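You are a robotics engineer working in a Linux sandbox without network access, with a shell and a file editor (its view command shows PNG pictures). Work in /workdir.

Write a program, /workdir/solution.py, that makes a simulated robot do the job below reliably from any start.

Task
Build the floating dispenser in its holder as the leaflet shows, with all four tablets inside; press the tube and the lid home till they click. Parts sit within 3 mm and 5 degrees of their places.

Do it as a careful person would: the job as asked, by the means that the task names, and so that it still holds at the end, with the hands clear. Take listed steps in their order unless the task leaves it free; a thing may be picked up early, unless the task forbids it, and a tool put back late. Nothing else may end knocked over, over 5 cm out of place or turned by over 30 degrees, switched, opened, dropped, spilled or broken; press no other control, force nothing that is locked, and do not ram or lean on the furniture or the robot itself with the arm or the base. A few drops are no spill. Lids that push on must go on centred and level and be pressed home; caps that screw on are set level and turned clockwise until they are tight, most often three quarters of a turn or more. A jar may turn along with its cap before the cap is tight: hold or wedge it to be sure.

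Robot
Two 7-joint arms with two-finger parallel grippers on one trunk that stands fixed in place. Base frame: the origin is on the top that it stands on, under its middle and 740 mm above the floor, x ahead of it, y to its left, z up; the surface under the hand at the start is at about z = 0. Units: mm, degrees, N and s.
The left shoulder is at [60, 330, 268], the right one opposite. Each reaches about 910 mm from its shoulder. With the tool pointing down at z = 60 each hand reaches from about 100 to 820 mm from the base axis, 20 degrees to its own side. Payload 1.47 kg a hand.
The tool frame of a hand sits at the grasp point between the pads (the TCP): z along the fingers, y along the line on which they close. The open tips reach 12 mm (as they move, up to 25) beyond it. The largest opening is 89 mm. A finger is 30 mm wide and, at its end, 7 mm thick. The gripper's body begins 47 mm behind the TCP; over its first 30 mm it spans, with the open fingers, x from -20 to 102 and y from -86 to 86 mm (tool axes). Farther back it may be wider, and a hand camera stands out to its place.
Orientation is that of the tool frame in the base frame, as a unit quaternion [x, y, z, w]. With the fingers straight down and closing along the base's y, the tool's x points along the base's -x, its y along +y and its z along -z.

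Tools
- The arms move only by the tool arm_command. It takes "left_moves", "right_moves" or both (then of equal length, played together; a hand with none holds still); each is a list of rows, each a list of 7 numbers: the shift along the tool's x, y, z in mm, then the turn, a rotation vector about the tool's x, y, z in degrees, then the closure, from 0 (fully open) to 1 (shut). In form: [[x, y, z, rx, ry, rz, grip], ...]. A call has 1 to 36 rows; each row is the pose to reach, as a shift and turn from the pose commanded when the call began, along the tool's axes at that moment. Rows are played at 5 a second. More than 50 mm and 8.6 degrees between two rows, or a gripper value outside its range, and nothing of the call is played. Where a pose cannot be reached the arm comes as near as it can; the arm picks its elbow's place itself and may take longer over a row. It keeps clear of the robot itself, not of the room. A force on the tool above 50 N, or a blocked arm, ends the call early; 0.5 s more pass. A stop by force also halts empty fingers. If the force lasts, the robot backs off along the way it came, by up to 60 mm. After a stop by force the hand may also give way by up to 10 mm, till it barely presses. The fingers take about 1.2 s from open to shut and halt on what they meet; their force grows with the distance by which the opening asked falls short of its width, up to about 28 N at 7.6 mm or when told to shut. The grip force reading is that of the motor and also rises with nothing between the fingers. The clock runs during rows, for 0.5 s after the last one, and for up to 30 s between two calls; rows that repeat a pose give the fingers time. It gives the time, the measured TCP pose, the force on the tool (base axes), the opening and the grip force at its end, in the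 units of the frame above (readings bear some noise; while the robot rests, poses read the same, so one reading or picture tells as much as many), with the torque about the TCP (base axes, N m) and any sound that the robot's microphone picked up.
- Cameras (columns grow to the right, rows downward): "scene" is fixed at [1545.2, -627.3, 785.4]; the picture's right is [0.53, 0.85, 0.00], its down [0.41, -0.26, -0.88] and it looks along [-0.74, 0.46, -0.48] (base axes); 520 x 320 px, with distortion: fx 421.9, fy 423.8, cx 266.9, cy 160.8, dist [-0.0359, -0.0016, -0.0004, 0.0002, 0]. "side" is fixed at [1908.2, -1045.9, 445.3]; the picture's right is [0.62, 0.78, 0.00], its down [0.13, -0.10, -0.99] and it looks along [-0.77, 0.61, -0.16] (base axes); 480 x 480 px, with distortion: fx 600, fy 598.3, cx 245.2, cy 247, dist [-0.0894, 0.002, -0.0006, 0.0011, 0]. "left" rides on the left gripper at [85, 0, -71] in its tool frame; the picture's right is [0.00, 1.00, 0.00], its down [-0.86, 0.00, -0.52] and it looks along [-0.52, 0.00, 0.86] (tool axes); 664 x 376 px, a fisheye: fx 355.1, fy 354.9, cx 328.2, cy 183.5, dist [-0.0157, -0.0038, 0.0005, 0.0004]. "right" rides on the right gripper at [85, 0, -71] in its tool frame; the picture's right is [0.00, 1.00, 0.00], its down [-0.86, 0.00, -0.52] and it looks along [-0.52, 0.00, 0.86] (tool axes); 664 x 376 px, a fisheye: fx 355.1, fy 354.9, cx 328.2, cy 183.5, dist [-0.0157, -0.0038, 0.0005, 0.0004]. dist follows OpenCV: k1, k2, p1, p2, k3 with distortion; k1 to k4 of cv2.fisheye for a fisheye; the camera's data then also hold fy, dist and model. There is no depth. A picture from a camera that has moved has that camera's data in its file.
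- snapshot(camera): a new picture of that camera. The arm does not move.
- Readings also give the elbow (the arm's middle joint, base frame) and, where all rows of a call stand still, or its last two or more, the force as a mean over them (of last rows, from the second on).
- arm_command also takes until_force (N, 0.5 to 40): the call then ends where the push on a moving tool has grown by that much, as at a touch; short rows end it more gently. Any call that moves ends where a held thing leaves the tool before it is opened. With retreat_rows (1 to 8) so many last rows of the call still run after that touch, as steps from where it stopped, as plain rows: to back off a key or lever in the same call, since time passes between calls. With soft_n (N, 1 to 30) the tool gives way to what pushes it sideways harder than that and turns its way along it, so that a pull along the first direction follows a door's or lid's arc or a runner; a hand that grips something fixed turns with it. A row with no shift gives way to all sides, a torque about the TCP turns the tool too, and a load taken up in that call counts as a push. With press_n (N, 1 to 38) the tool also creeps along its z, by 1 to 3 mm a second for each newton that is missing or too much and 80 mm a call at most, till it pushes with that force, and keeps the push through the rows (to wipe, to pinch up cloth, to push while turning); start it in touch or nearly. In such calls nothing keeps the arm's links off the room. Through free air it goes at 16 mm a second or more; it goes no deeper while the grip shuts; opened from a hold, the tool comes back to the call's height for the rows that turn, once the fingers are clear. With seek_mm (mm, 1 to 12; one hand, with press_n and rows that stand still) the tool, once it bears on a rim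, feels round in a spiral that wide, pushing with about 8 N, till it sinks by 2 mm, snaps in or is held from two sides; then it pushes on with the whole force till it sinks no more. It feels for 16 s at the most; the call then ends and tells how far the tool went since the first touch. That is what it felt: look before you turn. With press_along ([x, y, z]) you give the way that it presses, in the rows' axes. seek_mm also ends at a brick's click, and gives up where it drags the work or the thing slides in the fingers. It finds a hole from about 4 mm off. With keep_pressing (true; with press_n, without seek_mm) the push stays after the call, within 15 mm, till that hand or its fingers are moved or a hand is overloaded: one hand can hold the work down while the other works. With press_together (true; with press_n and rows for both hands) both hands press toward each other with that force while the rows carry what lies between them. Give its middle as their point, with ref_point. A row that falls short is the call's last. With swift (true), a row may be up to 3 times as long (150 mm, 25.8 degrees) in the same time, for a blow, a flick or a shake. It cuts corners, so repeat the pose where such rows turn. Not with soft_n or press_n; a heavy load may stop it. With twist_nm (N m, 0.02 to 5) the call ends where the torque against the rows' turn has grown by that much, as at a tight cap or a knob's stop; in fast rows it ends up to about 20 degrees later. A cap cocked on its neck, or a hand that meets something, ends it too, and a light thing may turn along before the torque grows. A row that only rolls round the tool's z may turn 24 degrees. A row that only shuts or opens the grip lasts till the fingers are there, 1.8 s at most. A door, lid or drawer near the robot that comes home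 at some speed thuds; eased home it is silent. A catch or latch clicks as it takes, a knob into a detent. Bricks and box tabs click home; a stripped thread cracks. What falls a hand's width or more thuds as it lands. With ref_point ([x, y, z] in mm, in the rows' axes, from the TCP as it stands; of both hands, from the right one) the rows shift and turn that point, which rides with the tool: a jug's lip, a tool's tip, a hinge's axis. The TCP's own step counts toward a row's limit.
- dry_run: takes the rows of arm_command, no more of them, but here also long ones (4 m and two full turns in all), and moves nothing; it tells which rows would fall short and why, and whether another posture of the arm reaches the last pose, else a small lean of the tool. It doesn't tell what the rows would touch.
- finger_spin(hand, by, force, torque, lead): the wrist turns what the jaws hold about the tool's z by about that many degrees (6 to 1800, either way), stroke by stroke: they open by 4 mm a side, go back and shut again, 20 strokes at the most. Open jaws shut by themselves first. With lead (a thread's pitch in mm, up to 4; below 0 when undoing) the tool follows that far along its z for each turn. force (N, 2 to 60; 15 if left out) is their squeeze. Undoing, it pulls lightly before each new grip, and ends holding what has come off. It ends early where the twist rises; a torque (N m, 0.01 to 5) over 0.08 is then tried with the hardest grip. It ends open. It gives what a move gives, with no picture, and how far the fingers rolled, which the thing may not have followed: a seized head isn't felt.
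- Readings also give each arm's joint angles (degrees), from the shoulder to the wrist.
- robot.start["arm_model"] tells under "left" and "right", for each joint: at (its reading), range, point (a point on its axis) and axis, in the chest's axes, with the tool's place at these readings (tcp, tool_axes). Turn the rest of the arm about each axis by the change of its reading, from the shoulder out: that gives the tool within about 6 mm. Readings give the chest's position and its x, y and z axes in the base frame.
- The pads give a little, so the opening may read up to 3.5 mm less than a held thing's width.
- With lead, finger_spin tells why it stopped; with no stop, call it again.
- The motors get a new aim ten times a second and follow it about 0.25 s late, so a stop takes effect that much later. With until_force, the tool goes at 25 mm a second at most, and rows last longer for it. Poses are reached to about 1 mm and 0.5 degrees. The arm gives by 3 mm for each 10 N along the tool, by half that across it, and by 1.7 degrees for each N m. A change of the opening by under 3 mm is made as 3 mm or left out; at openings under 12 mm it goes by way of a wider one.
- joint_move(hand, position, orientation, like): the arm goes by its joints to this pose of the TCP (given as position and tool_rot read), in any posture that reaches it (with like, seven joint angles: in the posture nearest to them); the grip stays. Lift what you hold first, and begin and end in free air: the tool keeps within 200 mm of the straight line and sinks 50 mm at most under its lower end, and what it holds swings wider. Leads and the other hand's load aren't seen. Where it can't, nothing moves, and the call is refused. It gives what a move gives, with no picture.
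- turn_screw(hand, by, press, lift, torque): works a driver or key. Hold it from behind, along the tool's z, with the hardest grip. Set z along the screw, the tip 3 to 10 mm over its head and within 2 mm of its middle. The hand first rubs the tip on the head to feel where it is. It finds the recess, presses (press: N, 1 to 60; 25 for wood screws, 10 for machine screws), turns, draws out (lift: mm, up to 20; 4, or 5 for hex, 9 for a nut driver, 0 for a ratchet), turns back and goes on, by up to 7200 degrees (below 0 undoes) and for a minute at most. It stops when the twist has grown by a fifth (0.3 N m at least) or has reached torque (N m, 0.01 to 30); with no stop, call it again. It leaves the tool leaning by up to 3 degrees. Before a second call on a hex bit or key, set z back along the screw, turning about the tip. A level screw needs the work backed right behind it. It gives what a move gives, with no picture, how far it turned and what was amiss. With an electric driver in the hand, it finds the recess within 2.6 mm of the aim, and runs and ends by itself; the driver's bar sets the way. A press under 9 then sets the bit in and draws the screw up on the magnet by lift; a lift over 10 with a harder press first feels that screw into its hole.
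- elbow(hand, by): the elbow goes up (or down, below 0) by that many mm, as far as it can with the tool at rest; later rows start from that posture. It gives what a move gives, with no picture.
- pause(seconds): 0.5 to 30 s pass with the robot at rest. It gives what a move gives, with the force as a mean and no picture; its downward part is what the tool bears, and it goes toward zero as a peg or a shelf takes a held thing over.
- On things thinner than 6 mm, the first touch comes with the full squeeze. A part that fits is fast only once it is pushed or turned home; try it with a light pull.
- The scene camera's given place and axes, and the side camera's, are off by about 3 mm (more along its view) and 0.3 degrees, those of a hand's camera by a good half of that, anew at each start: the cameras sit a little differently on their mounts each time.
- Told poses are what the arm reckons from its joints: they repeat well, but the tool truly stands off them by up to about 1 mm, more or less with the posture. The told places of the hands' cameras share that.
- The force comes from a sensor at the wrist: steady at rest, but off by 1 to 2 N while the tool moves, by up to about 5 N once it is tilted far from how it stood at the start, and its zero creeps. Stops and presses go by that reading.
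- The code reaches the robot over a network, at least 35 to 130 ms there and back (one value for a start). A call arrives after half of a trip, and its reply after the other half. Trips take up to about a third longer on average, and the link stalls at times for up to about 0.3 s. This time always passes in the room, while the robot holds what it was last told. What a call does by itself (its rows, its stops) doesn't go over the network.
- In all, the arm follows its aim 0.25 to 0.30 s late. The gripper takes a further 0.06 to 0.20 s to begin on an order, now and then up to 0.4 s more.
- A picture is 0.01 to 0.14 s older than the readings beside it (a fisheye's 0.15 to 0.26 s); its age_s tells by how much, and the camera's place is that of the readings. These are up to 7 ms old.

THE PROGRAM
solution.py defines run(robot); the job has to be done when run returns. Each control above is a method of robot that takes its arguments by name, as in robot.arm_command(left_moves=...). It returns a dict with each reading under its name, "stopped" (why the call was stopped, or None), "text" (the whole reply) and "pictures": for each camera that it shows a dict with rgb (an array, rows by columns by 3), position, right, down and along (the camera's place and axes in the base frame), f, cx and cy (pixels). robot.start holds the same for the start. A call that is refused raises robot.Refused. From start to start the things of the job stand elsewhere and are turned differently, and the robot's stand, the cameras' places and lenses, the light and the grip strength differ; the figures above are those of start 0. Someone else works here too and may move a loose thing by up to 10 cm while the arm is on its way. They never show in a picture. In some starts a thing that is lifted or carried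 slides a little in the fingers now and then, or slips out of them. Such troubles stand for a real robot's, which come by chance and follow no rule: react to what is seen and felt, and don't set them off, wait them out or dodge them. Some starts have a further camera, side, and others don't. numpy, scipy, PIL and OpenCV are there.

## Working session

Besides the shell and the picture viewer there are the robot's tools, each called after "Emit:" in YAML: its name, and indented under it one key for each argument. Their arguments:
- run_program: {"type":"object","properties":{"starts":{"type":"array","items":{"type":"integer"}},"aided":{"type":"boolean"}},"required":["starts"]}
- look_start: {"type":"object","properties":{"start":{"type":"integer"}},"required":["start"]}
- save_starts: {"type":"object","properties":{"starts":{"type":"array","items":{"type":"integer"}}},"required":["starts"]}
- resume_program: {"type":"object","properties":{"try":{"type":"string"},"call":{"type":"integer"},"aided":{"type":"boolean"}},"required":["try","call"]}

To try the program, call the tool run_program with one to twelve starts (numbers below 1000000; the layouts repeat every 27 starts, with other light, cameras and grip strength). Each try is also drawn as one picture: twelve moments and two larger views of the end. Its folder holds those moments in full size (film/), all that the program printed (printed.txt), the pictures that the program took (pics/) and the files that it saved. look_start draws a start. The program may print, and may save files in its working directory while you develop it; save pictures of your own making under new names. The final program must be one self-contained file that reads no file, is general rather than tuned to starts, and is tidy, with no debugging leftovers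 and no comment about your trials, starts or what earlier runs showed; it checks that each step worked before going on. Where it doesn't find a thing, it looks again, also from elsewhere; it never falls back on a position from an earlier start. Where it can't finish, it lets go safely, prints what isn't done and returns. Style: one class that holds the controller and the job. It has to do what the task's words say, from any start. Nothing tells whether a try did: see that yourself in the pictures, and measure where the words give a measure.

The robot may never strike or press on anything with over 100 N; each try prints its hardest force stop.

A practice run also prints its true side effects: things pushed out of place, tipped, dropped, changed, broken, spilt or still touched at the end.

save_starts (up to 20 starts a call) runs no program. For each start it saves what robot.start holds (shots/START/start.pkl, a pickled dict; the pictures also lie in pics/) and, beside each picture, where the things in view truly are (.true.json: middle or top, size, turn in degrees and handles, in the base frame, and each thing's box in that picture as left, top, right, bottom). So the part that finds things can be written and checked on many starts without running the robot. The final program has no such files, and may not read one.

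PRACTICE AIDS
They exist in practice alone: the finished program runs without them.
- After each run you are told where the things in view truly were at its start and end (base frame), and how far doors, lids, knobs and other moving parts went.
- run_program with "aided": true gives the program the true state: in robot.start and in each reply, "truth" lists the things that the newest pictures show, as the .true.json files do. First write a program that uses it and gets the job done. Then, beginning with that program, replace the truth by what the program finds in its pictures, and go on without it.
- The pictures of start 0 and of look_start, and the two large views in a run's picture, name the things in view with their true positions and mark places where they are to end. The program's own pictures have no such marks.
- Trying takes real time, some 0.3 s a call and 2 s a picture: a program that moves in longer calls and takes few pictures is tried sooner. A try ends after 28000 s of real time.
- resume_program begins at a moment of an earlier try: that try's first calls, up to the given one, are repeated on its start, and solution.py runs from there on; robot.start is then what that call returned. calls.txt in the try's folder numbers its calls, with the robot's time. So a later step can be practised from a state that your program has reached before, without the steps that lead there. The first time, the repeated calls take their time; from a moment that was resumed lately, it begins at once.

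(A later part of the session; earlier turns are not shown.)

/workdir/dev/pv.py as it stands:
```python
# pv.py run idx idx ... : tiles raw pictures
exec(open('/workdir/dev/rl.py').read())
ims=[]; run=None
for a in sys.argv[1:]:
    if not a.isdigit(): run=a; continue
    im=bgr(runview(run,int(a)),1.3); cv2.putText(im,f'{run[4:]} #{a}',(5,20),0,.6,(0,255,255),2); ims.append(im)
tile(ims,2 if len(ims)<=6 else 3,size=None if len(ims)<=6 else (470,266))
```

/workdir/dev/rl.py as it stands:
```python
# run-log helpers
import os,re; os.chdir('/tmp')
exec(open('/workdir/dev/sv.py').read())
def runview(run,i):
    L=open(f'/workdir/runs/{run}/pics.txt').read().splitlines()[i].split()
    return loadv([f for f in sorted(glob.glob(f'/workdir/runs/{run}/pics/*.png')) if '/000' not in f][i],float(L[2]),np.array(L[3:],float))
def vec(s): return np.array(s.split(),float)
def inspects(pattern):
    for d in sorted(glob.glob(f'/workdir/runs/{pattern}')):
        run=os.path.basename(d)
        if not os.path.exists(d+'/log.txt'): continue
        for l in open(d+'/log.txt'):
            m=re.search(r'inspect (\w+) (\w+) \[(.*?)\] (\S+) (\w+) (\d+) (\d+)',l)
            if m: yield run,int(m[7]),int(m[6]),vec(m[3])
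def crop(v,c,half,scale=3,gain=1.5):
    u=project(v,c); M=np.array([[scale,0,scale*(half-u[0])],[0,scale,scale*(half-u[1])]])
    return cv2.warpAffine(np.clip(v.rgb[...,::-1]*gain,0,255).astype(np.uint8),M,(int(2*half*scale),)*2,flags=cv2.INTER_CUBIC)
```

```bash
cd /workdir && awk '$1>85 && $1<120' runs/027_start143/log.txt | cut -c1-170; grep -h -B1 "down ballast" runs/02[2-7]*/log.txt | grep -v "^--" | cut -c10-100 | paste - - | sed 's/held ballast//; s/down ballast//' | cut -c1-150; python dev/pv.py 027_start143 $(awk '$1>85 && $1<120' runs/027_start143/log.txt | grep "held ballast\|inspect" | tail -4 | sed -E 's/.* ([0-9]+)( (True|False))?$/\1/')
```

```text
  87.0  . inspect right sleeve [330.83  49.77  41.27] 0.97 sleeve 1 13 True
  87.0 s  the sleeve is in
  89.0  . locate tablet [205.89 127.41   6.5 ] [-1.1  -1.58 -1.5 ] 0.0 0.0 0.85 0.96 True [0.17 0.16] 0.0 14
  96.1  . grip ballast 33.1 27.6 [-0.09 -0.21 -0.12]
  97.8  . held ballast [-0.18  0.36 22.81] [-0.42  0.36  0.51] 0.22 0.97 33.1 15
  99.5  . held ballast [ 0.46 -0.03 22.73] [ 0.64 -0.4  -0.09] 0.34 0.95 33.1 16
 103.3  . down ballast [0.03 0.42 0.28] [-0.8 -0.5  0.8] True
 108.4  . inspect right sleeve [330.56  49.12  41.42] 0.94 ballast 2 17 False
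 111.1  . inspect right sleeve [330.71  48.85  41.02] 0.93 ballast 2 18 False
 116.9  . inspect right sleeve [330.91  49.05  41.07] 1.0 ballast 2 19 False
 116.9 s  setback: the ballast is not seen in its place
  [-2.74 -0.54 22.25] [ 0.28 -0.02 -0.32] 0.27 0.91 33.3 24	  [ 0.72  0.26 -0.22] [0.2 0.5 0.2] True
  [-3.37  0.09 22.83] [ 0.35 -0.11 -0.08] 0.22 0.93 33.6 16	  [-0.77  0.4   0.48] [-0.6  0.6  0.1] True
  [-5.46  0.27 23.1 ] [-0.06 -0.34 -0.01] 0.24 0.88 33.1 26	  [-0.13 -0.15  0.68] [-0.3  0.2  1.5] True
  [-3.67  0.26 23.33] [ 0.37 -0.06  0.12] 0.44 0.94 33.5 16	  [-0.34  0.3  -0.12] [-0.3 -0.4  0.8] True
  [-3.49  0.09 23.19] [-0.01  0.22 -0.12] 0.38 0.93 33.6 16	  [ 0.69 -0.03  0.58] [-0.3  0.1  0.7] True
  [-3.48  0.37 23.4 ] [-0.29  0.08 -0.1 ] 0.83 0.87 33.2 18	  [-0.29  0.18 -0.02] [ 0.4 -0.2  0.3] True
  [-2.58  0.17 23.12] [ 0.16 -0.23  0.46] 0.43 0.92 33.3 16	  [0.44 0.04 0.28] [-0.4 -0.4  0.7] True
  [-2.88  0.33 22.8 ] [-0.24  0.15 -0.14] 0.19 0.96 33.1 17	  [0.62 0.34 0.28] [-0.3  0.3  1. ] True
  [-2.76  0.88 21.71] [0.56 0.41 0.07] 0.51 0.91 33.1 16	  [0.74 0.05 0.48] [ 0.  -0.3  0.9] True
  [-2.41  0.07 22.79] [ 0.27 -0.13 -0.25] 0.31 0.91 33.1 20	  [0.71 0.6  0.68] [ 0.  -0.2  0.8] True
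  [-3.54 -0.17 22.85] [ 0.11  0.11 -0.82] 0.2 0.95 33.1 20	  [-0.52  0.7   0.58] [0.  0.1 0.5] True
  [-3.86  0.29 22.77] [ 0.29  0.57 -0.11] 0.39 0.96 33.3 17	  [ 0.19 -0.73  0.48] [-0.4  0.4  0.7] True
  [-3.17 -0.03 22.75] [ 0.16 -0.08  0.14] 0.33 0.96 33.2 17	  [0.82 0.63 0.48] [-0.1  0.1  0.6] True
  [-1.23  0.38 23.43] [-0.15  0.33  0.33] 0.02 0.97 33.3 23	  [ 0.05 -0.61  0.48] [0.  0.2 0.5] True
  [-4.05  0.35 22.14] [ 0.22 -0.01 -0.33] 0.63 0.9 33.6 16	  [0.41 0.27 0.48] [-0.2 -0.2  0.4] True
  [-3.55 -0.49 23.39] [0.6  0.02 0.12] 0.4 0.95 33.3 17	  [ 0.09 -0.6   0.68] [ 0.  -0.7  0.8] True
  [-3.29  0.19 23.39] [ 0.08  0.39 -0.07] 0.38 0.95 33.6 20	  [ 0.51 -0.14  0.18] [-0.3  0.   0.7] True
  [-2.66  0.74 22.88] [-0.3  -0.14 -0.12] 0.24 0.98 33.1 17	  [-0.07 -0.61  1.18] [-0.5 -0.1  0.6] True
  [-3.46 -0.28 21.28] [0.09 0.14 0.04] 0.41 0.92 33.3 29	  [0.23 0.56 0.08] [-0.2  0.4  0.5] True
  [-3.62  0.56 23.37] [ 0.37 -0.11  0.03] 0.43 0.94 33.6 17	  [ 0.87 -0.04  0.38] [-0.6 -0.5  0.7] True
  [-3.46  0.91 23.99] [ 0.15  0.24 -0.02] -0.02 0.97 33.2 16	  [0.71 0.44 0.18] [-0.6  0.   0.7] True
  [-3.42 -0.13 23.3 ] [ 0.28 -0.11 -0.13] 0.36 0.94 33.6 16	  [-0.22 -0.22 -0.22] [-0.4 -0.3  1. ] True
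  [ 0.56  0.45 21.93] [ 0.18 -0.07 -0.45] 0.7 0.9 33.2 16	  [-0.21  0.27 -0.52] [-0.4 -0.5  0.8] True
  [-0.92  0.37 22.12] [ 0.21 -0.1  -0.73] 0.57 0.97 33.1 17	  [0.29 0.36 0.88] [ 0.1 -0.3  0.6] True
  [-0.34  0.23 23.5 ] [ 0.3  -0.01 -0.23] 0.04 0.96 33.2 17	  [-0.01  0.38  0.28] [0.  0.  0.6] True
  [-1.31  0.49 22.74] [ 0.29 -0.06 -0.05] 0.5 0.93 33.3 18	  [0.32 0.42 0.38] [0.  0.3 0.8] True
  [-0.04 -0.28 22.69] [ 0.28 -0.62 -0.31] 0.43 0.88 33.3 24	  [-0.04  0.18  0.68] [ 0.1 -0.1  0.6] True
  [-0.59  0.3  22.49] [ 0.31 -0.22 -0.16] 0.69 0.92 33.3 16	  [ 0.52 -0.28  0.08] [0.4 0.3 0.3] True
  [-0.23  0.38 22.68] [ 0.33  0.16 -0.27] 0.79 0.93 33.7 18	  [-0.03  0.74  0.48] [-0.1 -0.6  0.6] True
  [-0.28 -0.7  22.96] [ 0.18 -0.24 -0.29] 0.64 0.91 33.1 18	  [ 0.25 -0.89  0.58] [-0.4  0.   0.4] True
  [ 0.46 -0.03 22.73] [ 0.64 -0.4  -0.09] 0.34 0.95 33.1 16	  [0.03 0.42 0.28] [-0.8 -0.5  0.8] True
  [-0.59 -0.37 22.61] [ 0.17  0.07 -0.61] 0.68 0.88 33.1 16	  [-0.06 -0.16  0.28] [0.  0.2 0.6] True
  [-0.61  0.14 22.72] [ 0.4  -0.01  0.06] 0.44 0.91 33.2 17	  [-0.18  0.45  1.38] [-0.3  0.4  0.7] True
  [-0.1   0.06 23.58] [0.06 0.07 0.12] 0.14 0.95 33.3 16	  [0.67 0.5  0.48] [0.1 0.3 0.4] True
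```

View /workdir/dev/a.png

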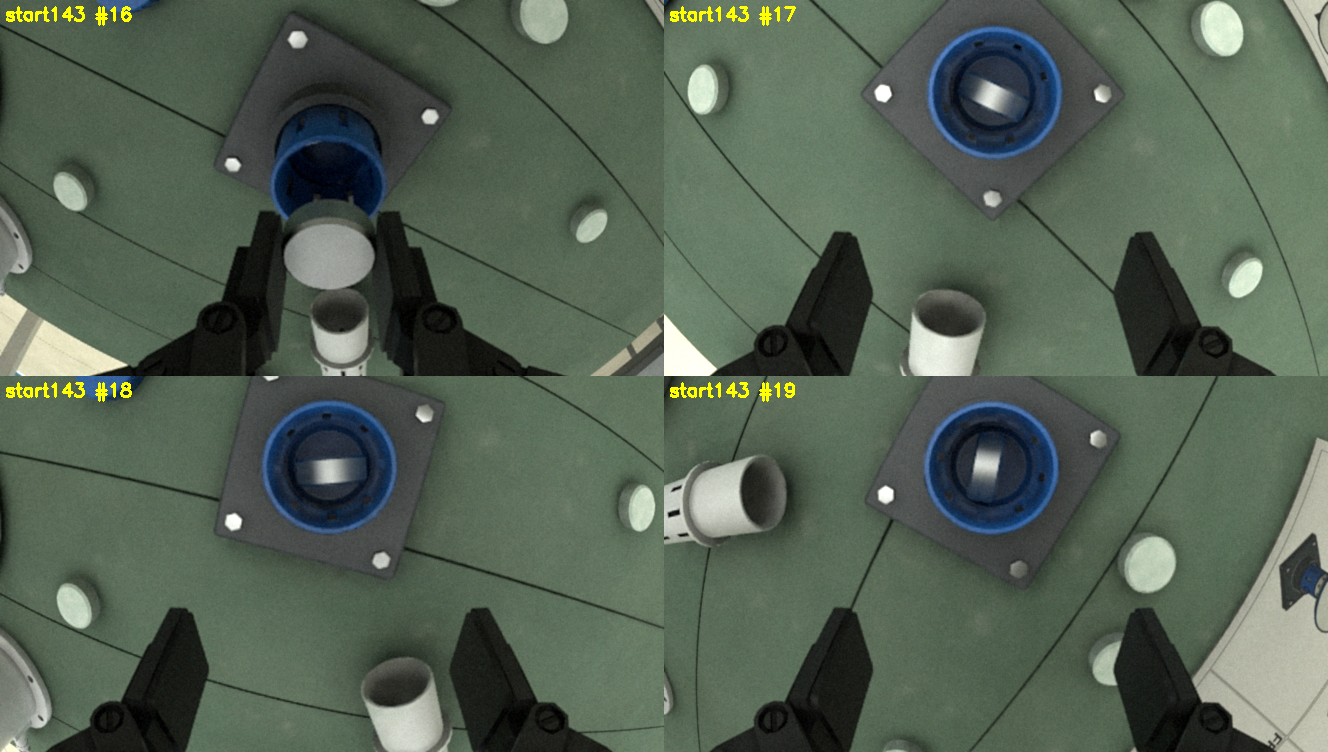

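```bash
cd /workdir && head -c 700 shots/1/pics/*left.true.json; echo; awk '$2>96 && $2<110' runs/027_start143/calls.txt; python -c "import mujoco" ; python -c "import pybullet"
```

```text
{"time_s": 0.0, "things": [{"name": "flow sleeve", "centre": [218.0, 137.0, 29.0], "size": [52.0, 52.0, 58.0], "yaw": 70.0, "tilt": 0, "foot_top_z": [0.0, 58.0], "box": [218, -165, 302, -90]}, {"name": "ballast weight", "centre": [161.0, -51.0, 7.0], "size": [34.0, 34.0, 13.0], "yaw": -75.0, "tilt": 0, "foot_top_z": [0.0, 13.0], "box": [74, -152, 130, -102]}, {"name": "biofilm tablet", "centre": [395.0, 154.0, 8.0], "size": [36.0, 36.0, 16.0], "yaw": 99.0, "tilt": 0, "foot_top_z": [0.0, 16.0], "box": [269, 30, 309, 69]}, {"name": "biofilm tablet", "centre": [257.0, -175.0, 8.0], "size": [36.0, 36.0, 16.0], "yaw": 176.0, "tilt": 0, "foot_top_z": [0.0, 16.0], "box": [5, -48, 47, 2]}, {"name": 
56 96.1 s arm_command
57 97.8 s arm_command
58 97.8 s snapshot
59 99.5 s arm_command
60 99.6 s snapshot
61 100.8 s arm_command
62 101.8 s arm_command
63 103.3 s arm_command
64 104.3 s arm_command
65 105.7 s arm_command
66 107.0 s arm_command
67 108.4 s arm_command
68 108.5 s snapshotTraceback (most recent call last):
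  File "<string>", line 1, in <module>
    import pybullet
ModuleNotFoundError: No module named 'pybullet'
```

```bash
cd /workdir && wc -l src/*.py && ls runs | tail -30
```

```text
   84 src/10_head.py
  139 src/20_parts.py
  188 src/30_vision.py
  356 src/40_finding.py
  224 src/50_arms.py
  858 src/60_job.py
 1849 total
023_start125
023_start126
023_start127
023_start128
023_start129
023_start130
023_start131
023_start132
023_start133
023_start134
024_start125
024_start127
024_start130
025_start120
025_start125
025_start130
025_start132
026_start120
027_start135
027_start136
027_start137
027_start138
027_start139
027_start140
027_start141
027_start142
027_start143
027_start144
027_start145
027_start146
```

```bash
cd /workdir && cat src/10_head.py src/20_parts.py src/50_arms.py
```

```text
"""Builds the floating dispenser in its holder, in the leaflet's order: flow sleeve, ballast
weight, tablet tube (pressed home), four tablets, float, lid (pressed home).

Units are mm, degrees and N; positions are in the robot's base frame unless told otherwise.
"""
from itertools import islice
from types import SimpleNamespace

import cv2
import numpy as np
from scipy import ndimage
from scipy.optimize import least_squares
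from scipy.spatial.transform import Rotation

# ------------------------------------------------------------------------------------------
# The robot
# ------------------------------------------------------------------------------------------
HANDS = ("left", "right")
SIDE = {"left": 1, "right": -1}
OTHER = {"left": "right", "right": "left"}
UP = np.array([0.0, 0.0, 1.0])
TOOL_DOWN = np.diag([-1.0, 1.0, -1.0])
FULL_OPENING = 89.0
CAMERA_PLACE = np.array([85.0, 0.0, -71.0])
CAMERA_PITCH = 31.1
ROW_SHIFT, ROW_TURN, CALL_ROWS = 42.0, 8.0, 21
STRAIGHTEST_ELBOW = 42.0
PEDESTAL_RADIUS = 78.0
SURVEY_POSES = (((400, 170, 410), 0), ((250, 190, 375), -31), ((400, 170, 410), 20), ((330, 120, 470), -10))


def turn(vector):
    """Rotation matrix of a rotation vector in degrees."""
    return Rotation.from_rotvec(vector, degrees=True).as_matrix()


def turn_between(first, second):
    """Rotation vector, in the base frame, that takes one orientation to another."""
    return Rotation.from_matrix(second @ first.T).as_rotvec(degrees=True)


def unit(vector):
    return vector / (np.linalg.norm(vector, axis=-1, keepdims=True) + 1e-12)


def wrap(angle):
    return (angle + 180.0) % 360.0 - 180.0


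def heading(vector):
    return np.degrees(np.arctan2(vector[1], vector[0]))


def level(angle):
    """Horizontal unit vector with the given heading."""
    return np.array([np.cos(np.radians(angle)), np.sin(np.radians(angle)), 0.0])


def slant(axis):
    """Angle between a unit vector and the vertical."""
    return np.degrees(np.arccos(np.clip(axis[2], -1.0, 1.0)))


def attitude(yaw, tilt=0.0):
    """Tool orientation whose camera faces `yaw` and whose fingers lean by `tilt` that way."""
    return turn([0, 0, yaw]) @ turn([0, -tilt, 0]) @ TOOL_DOWN


def yaw_and_tilt(rot):
    yaw = heading(rot[:, 1]) - 90.0
    return yaw, np.degrees(np.arctan2(rot[:, 2] @ level(yaw), -rot[2, 2]))


def frame_along(axis):
    """Any orientation whose z is the given axis."""
    first = unit(np.cross([0.0, 1.0, 0.0] if abs(axis[1]) < 0.9 else [1.0, 0.0, 0.0], axis))
    return np.column_stack([first, np.cross(axis, first), axis])


def tip_reach(opening):
    """How far the finger tips stand beyond the TCP; the fingers swing on 55 mm links."""
    return np.sqrt(55.0 ** 2 - (opening / 2 - 9.0) ** 2) - 30.0


# ------------------------------------------------------------------------------------------
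# The parts
# ------------------------------------------------------------------------------------------
def round_part(colour, section, rims, walls, outline, core, **more):
    """A body of revolution. `section` is its (radius, height) polygon, `rims` are the circles
    that show as edges, `walls` its cylinders (radius, from, to); the circles `outline` bound its
    patch of colour from outside and `core` from inside. Heights are kept from the part's middle."""
    section = np.array(section, float)
    radius, height = section.max(0)
    solid = np.zeros((int(height * 4) + 9, int(radius * 4) + 9), np.uint8)
    cv2.fillPoly(solid, [np.round(section * 4 + [0, 4]).astype(np.int32)], 1)
    solid = cv2.erode(solid, np.ones((5, 5), np.uint8))
    middle = np.array([0.0, height / 2])
    return SimpleNamespace(
        colour=colour, radius=radius, height=height, solid=solid,
        rims=np.array(rims, float) - middle, outline=np.array(outline, float) - middle,
        core=np.array(core, float) - middle,
        walls=np.array(walls, float).reshape(-1, 3) - [0.0, height / 2, height / 2], **more)


# width: where it is gripped; grip: height of the finger tips over its foot for building it in;
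# lowest: the same for shifting or turning it; seat: height of its foot in the finished dispenser.
PARTS = {
    "sleeve": round_part(
        "blue",
        [(0, 0), (25, 0), (26, 1), (26, 58), (23.5, 58), (23.5, 18), (18, 18), (18, 4), (0, 4)],
        rims=[(25.8, 58), (23.5, 58), (25.6, 0.6)], walls=[(26, 2, 56)],
        outline=[(25.6, 0.5), (26, 58)], core=[(25.6, 0.5), (26, 58)],
        width=52.0, grip=36.0, lowest=25.0, seat=12.0),
    "ballast": round_part(
        "pale", [(0, 0), (15.5, 0), (17, 1.5), (17, 11.5), (15.5, 13), (0, 13)],
        rims=[(15.4, 13), (17, 1.5)], walls=[],
        outline=[(17, 2), (17, 12)], core=[(16, 0.5), (16, 12.5)],
        width=34.0, grip=4.5, lowest=3.0, seat=16.5),
    "tube": round_part(
        "pale",
        [(0, 0), (20.5, 0), (22.2, 2), (22.2, 69.5), (28, 69.5), (28, 73.5), (22.2, 73.5),
         (22.2, 125), (20.1, 125), (20.1, 3.5), (0, 3.5)],
        rims=[(20.7, 125), (28, 73.5), (28, 70), (22, 1.5)],
        walls=[(22.2, 4, 68), (22.2, 76, 123)],
        outline=[(21.5, 0.5), (28, 69.5), (28, 73.5), (22.2, 125)], core=[(21.5, 1), (22.2, 125)],
        width=44.4, grip=76.0, lowest=76.0, seat=30.5),
    "tablet": round_part(
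        "pale", [(0, 0), (15.8, 0), (18, 2.3), (18, 13.7), (15.8, 16), (0, 16)],
        rims=[(16, 16), (18, 13.7), (18, 2.3), (16, 0)], walls=[(18, 4, 12)],
        outline=[(17.5, 4), (17.5, 15)], core=[(16.5, 0.5), (16.5, 15.5)],
        width=36.0, grip=7.0, lowest=3.0, seat=34.0),
    "float": round_part(
        "pale",
        [(22.5, 0), (50, 0), (68.4, 9), (68.4, 14), (60, 19), (27.8, 25), (27.8, 38), (22.5, 38)],
        rims=[(27.7, 37.7), (22.5, 37.7), (67.6, 14)], walls=[],
        outline=[(68, 14), (27.8, 38)], core=[(66, 15)],
        width=55.6, grip=27.0, lowest=26.5, seat=104.0),
    "lid": round_part(
        "blue", [(22.7, 0), (26.4, 0), (26.4, 16), (25.4, 17), (0, 17), (0, 13), (22.7, 13)],
        rims=[(26.2, 16.4), (26.2, 0.5), (22.7, 0)], walls=[(26.4, 4, 13)],
        outline=[(26.3, 0.5), (26.3, 16.4)], core=[(26.3, 0.5), (26.3, 16.4)],
        width=52.8, grip=5.0, lowest=3.0, seat=142.5),
}
# What shows from above once a part is built in: its edges, and a circle on its upper face.
TOP_RIMS = {"sleeve": [(25.8, 58), (23.5, 58)], "tube": [(22.2, 125), (20.1, 125)], "float": [(68.2, 14)],
            "lid": [(26.2, 16.4)]}
TOP_FACES = {"sleeve": (24.7, 58), "ballast": (9, 13), "tube": (21.1, 125), "float": (45, 21.8), "lid": (14, 17)}
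BUILD_ORDER = ("sleeve", "ballast", "tube", "tablet", "tablet", "tablet", "tablet", "float", "lid")
LOOKS_LIKE = {"ballast": "tablet"}
OPEN_END = {"sleeve": 1, "lid": -1}
DROPPED_IN = ("ballast", "tablet")
PRESS_FORCES = {"tube": (16, 22, 28, 34), "lid": (12, 16, 20)}
PRESSING_OPENING = 35.0
WIDEST_BALLAST = 34.4
FINGER_ROOM = 24.0
TUBE_REST_SLANT = 85.0
TUBE_REST_HEIGHT = 27.3
TINT_LIMIT = 0.33
LOOSE_TOP, LIFT = 60.0, 75.0
MOST_SETBACKS, MOST_SLACK = 12, 30.0

PLATE_HALF, PLATE_TOP = 55.0, 12.0
BOLT_OFFSET, BOLT_TOP = 42.9, 14.5
SOCKET_RADIUS, SOCKET_TOP = 33.5, 34.0
LEAFLET_HALF, LEAFLET_DEPTH, LEAFLET_TOP, LEAFLET_LEAN = 210.0, 193.0, 265.0, 27.0
WALL_GAP = 10.0


def thing(kind, centre, axis=UP, **more):
    return SimpleNamespace(kind=kind, centre=np.array(centre, float), axis=np.array(axis, float), **more)


def seen_from_above(kind):
    """A part's shape with only those edges that show once it is built in."""
    shape = PARTS[kind]
    return SimpleNamespace(**{**vars(shape), "rims": np.array(TOP_RIMS[kind]) - [0.0, shape.height / 2], "walls": []})


def top_of(part):
    return part.centre[2] + PARTS[part.kind].height / 2


def foot_of(part):
    return part.centre[2] - PARTS[part.kind].height / 2


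def circles(radii_and_heights, count):
    """Points and tangents on circles round the z axis."""
    angle = np.linspace(0, 2 * np.pi, count, endpoint=False)
    radius, height = np.asarray(radii_and_heights, float).T[:, :, None]
    points = np.stack([radius * np.cos(angle), radius * np.sin(angle), height + 0 * angle], -1)
    tangents = np.broadcast_to(np.stack([-np.sin(angle), np.cos(angle), 0 * angle], -1), points.shape)
    return points.reshape(-1, 3), tangents.reshape(-1, 3)


def visible_edges(shape, centre, axis, eye):
    """Points and tangents on those edges of a part that can be seen from `eye`."""
    frame = frame_along(axis)
    eye = (eye - centre) @ frame
    points, tangents = ([each] for each in circles(shape.rims, 72))
    for radius, low, high in shape.walls:
        away = np.hypot(eye[0], eye[1])
        if away > 1.2 * radius:
            heights = np.arange(low, high, 2.5)
            for side in (-1, 1):
                foot = radius * level(heading(eye) + side * np.degrees(np.arccos(radius / away)))
                points.append(foot + heights[:, None] * UP)
                tangents.append(np.tile(UP, (len(heights), 1)))
    points, tangents = np.vstack(points), np.vstack(tangents)
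    steps = np.arange(0.5, np.hypot(2 * shape.radius, shape.height), 1.0)
    sight = points[:, None] + unit(eye - points)[:, None] * steps[:, None]
    rows = np.clip((sight[..., 2] + shape.height / 2) * 4 + 4.5, 0, shape.solid.shape[0] - 1)
    columns = np.minimum(np.hypot(sight[..., 0], sight[..., 1]) * 4 + 0.5, shape.solid.shape[1] - 1)
    seen = ~shape.solid[rows.astype(int), columns.astype(int)].any(1)
    return points[seen] @ frame.T + centre, tangents[seen] @ frame.T


def bolt_places(holder):
    """The four bolt heads of a holder given as (x, y, yaw)."""
    return np.array([[holder[0], holder[1], BOLT_TOP] + np.sqrt(2) * BOLT_OFFSET * level(holder[2] + angle)
                     for angle in (45, 135, 225, 315)])


# ------------------------------------------------------------------------------------------
# Arm postures and free space
# ------------------------------------------------------------------------------------------
def arm_chain(model, readings):
    """An arm's joints in the base frame."""
    chest, chest_axes = np.array(readings["chest position"], float), np.array(readings["chest axes"], float)
    axes = unit(np.array(model["axis"], float) @ chest_axes)
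    cross = np.array([np.cross(np.eye(3), axis) for axis in axes])
    return SimpleNamespace(
        zero=np.array(model["at"], float), limits=np.array(model["range"], float), axes=axes, cross=cross,
        square=cross @ cross, points=np.array(model["point"], float) @ chest_axes + chest,
        tcp=np.array(model["tcp"], float) @ chest_axes + chest,
        rot=(np.array(model["tool_axes"], float) @ chest_axes).T)


def forward(chain, angles):
    """Tool position and orientation, and each joint's place and axis."""
    change = np.radians(angles - chain.zero)[:, None, None]
    turns = np.eye(3) + np.sin(change) * chain.cross + (1 - np.cos(change)) * chain.square
    rot, shift, points, axes = np.eye(3), np.zeros(3), np.empty((7, 3)), np.empty((7, 3))
    for index in range(7):
        points[index], axes[index] = rot @ chain.points[index] + shift, rot @ chain.axes[index]
        rot = rot @ turns[index]
        shift = points[index] - rot @ chain.points[index]
    return rot @ chain.tcp + shift, rot @ chain.rot, points, axes


def follow(chain, angles, pos, rot, elbow_up=False):
    """The joint angles that the arm takes on moving to a pose, or None if it can't get there."""
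    for _ in range(25 if elbow_up else 6):
        tcp, now, points, axes = forward(chain, angles)
        error = np.concatenate([(pos - tcp) / 300, np.radians(turn_between(now, rot))])
        jacobian = np.vstack([np.cross(axes, tcp - points).T / 300, axes.T])
        if elbow_up:
            error, jacobian = np.append(error, -np.radians(angles[2])), np.vstack([jacobian, np.eye(7)[2]])
        if np.linalg.norm(error) < 2e-3:
            inside = (angles > chain.limits[:, 0] + 5).all() and (angles < chain.limits[:, 1] - 5).all()
            return angles if inside and angles[3] > STRAIGHTEST_ELBOW else None
        step = np.degrees(jacobian.T @ np.linalg.solve(jacobian @ jacobian.T + 1e-5 * np.eye(len(error)), error))
        angles = angles + step / max(1.0, abs(step).max() / 25)
    return None


def polar(chain, hand, pos, rot):
    """A pose as azimuth about the shoulder, radius, height, wrist roll and tilt."""
    offset, (yaw, tilt) = pos - chain.points[0], yaw_and_tilt(rot)
    azimuth = heading(offset)
    return np.array([azimuth, np.hypot(*offset[:2]), pos[2], SIDE[hand] * (yaw - azimuth) % 360, tilt])


def cartesian(chain, hand, place):
    azimuth, radius, height, roll, tilt = place
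    pos = chain.points[0] * [1, 1, 0] + radius * level(azimuth) + height * UP
    return pos, attitude(azimuth + SIDE[hand] * roll, tilt)


def natural_posture(chain, hand, pos, rot):
    """Joint angles for a pose with the elbow up, or None."""
    azimuth, _, _, roll, _ = polar(chain, hand, pos, rot)
    return follow(chain, np.array([-SIDE[hand] * azimuth, 10, 0, 110, 0, 60, roll - 180.0]), pos, rot, True)


def ways_between(begin, end):
    """Lines through polar places from one to another: the direct one, then ever wider detours."""
    yield begin, end
    top = max(begin[2], end[2])
    for height in (top, top + 50, 240, top + 110, 310, top + 200):
        for widest, nearest, farthest, lean in ((180, 0, 999, 1), (180, 300, 560, 1), (50, 400, 520, 1),
                                                (50, 380, 480, 0), (180, 520, 560, 0)):
            yield begin, *(np.array([np.clip(each[0], -widest, widest), np.clip(each[1], nearest, farthest), height,
                                     each[3], each[4] * lean]) for each in (begin, end)), end


def sweep(chain, hand, begin, end):
    """Poses a row apart on the line between two polar places."""
    change = end - begin
    length = np.linalg.norm([np.radians(change[0]) * max(begin[1], end[1]), change[1], change[2]])
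    rotation = np.hypot(change[0] + SIDE[hand] * change[3], change[4])
    count = int(np.ceil(max(length / ROW_SHIFT, rotation / ROW_TURN) - 0.01))
    return [cartesian(chain, hand, begin + change * step / count) for step in range(1, count + 1)]


def hand_balls(opening):
    """The fingers and the rest of the hand as balls (x, y, z, radius) in the tool frame."""
    tip, half = tip_reach(opening), opening / 2
    fingers = [(x, side * (half + 3.5), tip - back, 4) for side in (-1, 1) for x in (-11, 0, 11) for back in (4, 14)]
    fingers += [(x, side * (half + 7), tip - back, 8) for side in (-1, 1) for x in (-8, 8) for back in (27, 42)]
    body = [(0, side * (half + 22), z, 20) for side in (-1, 1) for z in (-45, -68)]
    body += [(0, y, -88, 38) for y in (-25, 25)] + [(0, 0, -130, 48), (0, 0, -180, 52), (55, 0, -110, 20)]
    body += [(84, y, z, 21) for y in (-14, 14) for z in (-68, -85)]
    return np.array(fingers, float), np.array(body, float)


def arm_balls(chain, angles):
    """The upper arm, the elbow's housings, the forearm and the wrist as balls."""
    _, _, points, axes = forward(chain, angles)
    shoulder, elbow, wrist = points[1], points[3], points[5]
    shares = np.linspace(0, 1, 6)[1:, None]
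    centres = [shoulder + shares * (elbow - shoulder), elbow + shares * (wrist - elbow),
               elbow + 55 * axes[3], elbow - 45 * axes[3], wrist + 40 * axes[5], wrist - 40 * axes[5], points[6]]
    return np.column_stack([np.vstack(centres), [75] * 5 + [85, 80, 70, 60, 60] + [50] * 4 + [55]])


def shoulder_balls(chain, angles):
    """An arm's pedestal and the housings of its shoulder, with the room that the robot keeps round them."""
    _, _, points, axes = forward(chain, angles)
    upper_arm = points[1] + 130 * unit(points[3] - points[1])
    return np.array([[*points[1] + along * axes[1], 75] for along in (-70, 0, 70)]
                    + [[*upper_arm + along * axes[1], 50] for along in (-90, 90)]
                    + [[*points[1][:2], height, PEDESTAL_RADIUS] for height in range(0, 240, 40)])


def placed_balls(balls, pos, rot):
    return np.column_stack([balls[:, :3] @ rot.T + pos, balls[:, 3]])


def drum(centre, axis, radius, height):
    """Distance function of a cylinder."""
    def distance(points):
        along = (points - centre) @ axis
        out = np.linalg.norm(points - centre - along[:, None] * axis, axis=1) - radius
        over = abs(along) - height / 2
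        return np.hypot(np.maximum(out, 0), np.maximum(over, 0)) + np.minimum(np.maximum(out, over), 0)
    return distance


def block(faces):
    """Distance function of a convex solid given as (point, outward normal) of each face."""
    normals = np.array([normal for _, normal in faces])
    offsets = np.array([np.dot(point, normal) for point, normal in faces])
    return lambda points: (points @ normals.T - offsets).max(1)


def ball_cluster(balls):
    return lambda points: (np.linalg.norm(points[:, None] - balls[:, :3], axis=-1) - balls[:, 3]).min(1)


def box(low, high, centre=(0.0, 0.0, 0.0), yaw=0.0):
    axes = turn([0, 0, yaw]).T
    return [(centre + np.array(corner) @ axes, sign * axis) for corner, sign in ((low, -1), (high, 1)) for axis in axes]


def part_solid(part):
    return drum(part.centre, part.axis, PARTS[part.kind].radius, PARTS[part.kind].height)


def floor_at(height):
    return block([(height * UP, UP)])


def holder_solids(holder):
    centre = np.array([*holder[:2], 0.0])
    return dict(
        plate=block(box((-PLATE_HALF, -PLATE_HALF, -99), (PLATE_HALF, PLATE_HALF, BOLT_TOP), centre, holder[2])),
        socket=drum(centre, UP, SOCKET_RADIUS, 2 * SOCKET_TOP))


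def furniture(holder, leaflet, wall):
    """Distance functions of the holder, the leaflet, the wall and the robot's camera mast."""
    edge, lean = np.array([*leaflet[:2], 0.0]), np.radians(LEAFLET_LEAN)
    board = (edge, np.sin(lean) * UP - np.cos(lean) * level(leaflet[2]))
    stand = box((-5, -LEAFLET_HALF - 5, -99), (LEAFLET_DEPTH, LEAFLET_HALF + 5, LEAFLET_TOP), edge, leaflet[2])
    return dict(
        holder_solids(holder), leaflet=block(stand + [board]), wall=block([(wall[0] * wall[1], -wall[0])]),
        mast_foot=drum(np.zeros(3), UP, 53, 90), mast_plate=block(box((-130, -28, 75), (79, 28, 107))),
        mast=drum(np.array([-85.0, 0.0, 400.0]), unit(np.array([-85.0, 0.0, 294.0])), 24, 720))


def clearances(balls, obstacles):
    """Least gap to each obstacle, for each of several sets of balls."""
    flat = np.reshape(balls, (-1, 4))
    return np.array([(distance(flat[:, :3]) - flat[:, 3]).reshape(len(balls), -1).min(1) for distance in obstacles])


def is_clear(gaps, room):
    """Whether a move keeps that much room, or no less than it has at its ends."""
    return (gaps.min(1) > np.minimum(gaps[:, [0, -1]].min(1) - 2, room)).all()


def grasp_position(part, rot, lowest):
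    """Where the TCP goes to take a part across its axis, the fingers ending `lowest` short of its far end."""
    shape = PARTS[part.kind]
    far = -part.axis if part.axis @ rot[:, 2] < 0.1 else part.axis
    sin, cos = abs(far @ rot[:, 0]), max(far @ rot[:, 2], 1e-3)
    aside, depth = min(10.0, 15 * sin / cos), 10 * sin ** 2
    pad = [np.sign(far @ rot[:, 0]) * aside, 0.0, tip_reach(shape.width) - depth]
    pos = part.centre + far * (shape.height / 2 - lowest - (15 - aside) * sin - depth * cos) - rot @ pad
    corner = pos[2] + tip_reach(shape.width) * rot[2, 2] - 15 * abs(rot[2, 0])
    return pos + UP * max(0.0, 3.0 - corner)


def hover_position(part, pos, rot):
    """The place clear of the table's things from which the hand goes to `pos` at a part."""
    way = unit(UP - rot[:, 2])
    top = part.centre[2] + (PARTS[part.kind].radius if is_lying(part) else PARTS[part.kind].height / 2)
    return pos + way * max(40.0, (max(LOOSE_TOP + 45, top + 50) - pos[2]) / way[2])


def in_tool(part, pos, rot):
    return thing(part.kind, (part.centre - pos) @ rot, part.axis @ rot)


def in_base(part, pos, rot):
    return thing(part.kind, pos + rot @ part.centre, rot @ part.axis)


def righting_tilt(held, goal=0.0):
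    """The least tilt of the tool at which the axis of the part that it holds slants by `goal`."""
    axis = TOOL_DOWN @ held.axis
    lean = np.degrees(np.arctan2(axis[0], axis[2]))
    return min(wrap(lean - goal), wrap(lean + goal), key=abs)


def part_balls(part):
    points = circles(PARTS[part.kind].outline, 12)[0] @ frame_along(part.axis).T + part.centre
    return np.column_stack([points, np.full(len(points), 2.0)])


def looking_at(point, distance, rot, off_axis):
    """TCP position from which the hand's camera sees a point so many degrees off the fingers' direction."""
    sight = rot @ [-np.sin(np.radians(off_axis)), 0.0, np.cos(np.radians(off_axis))]
    return point - distance * sight - rot @ CAMERA_PLACE
```

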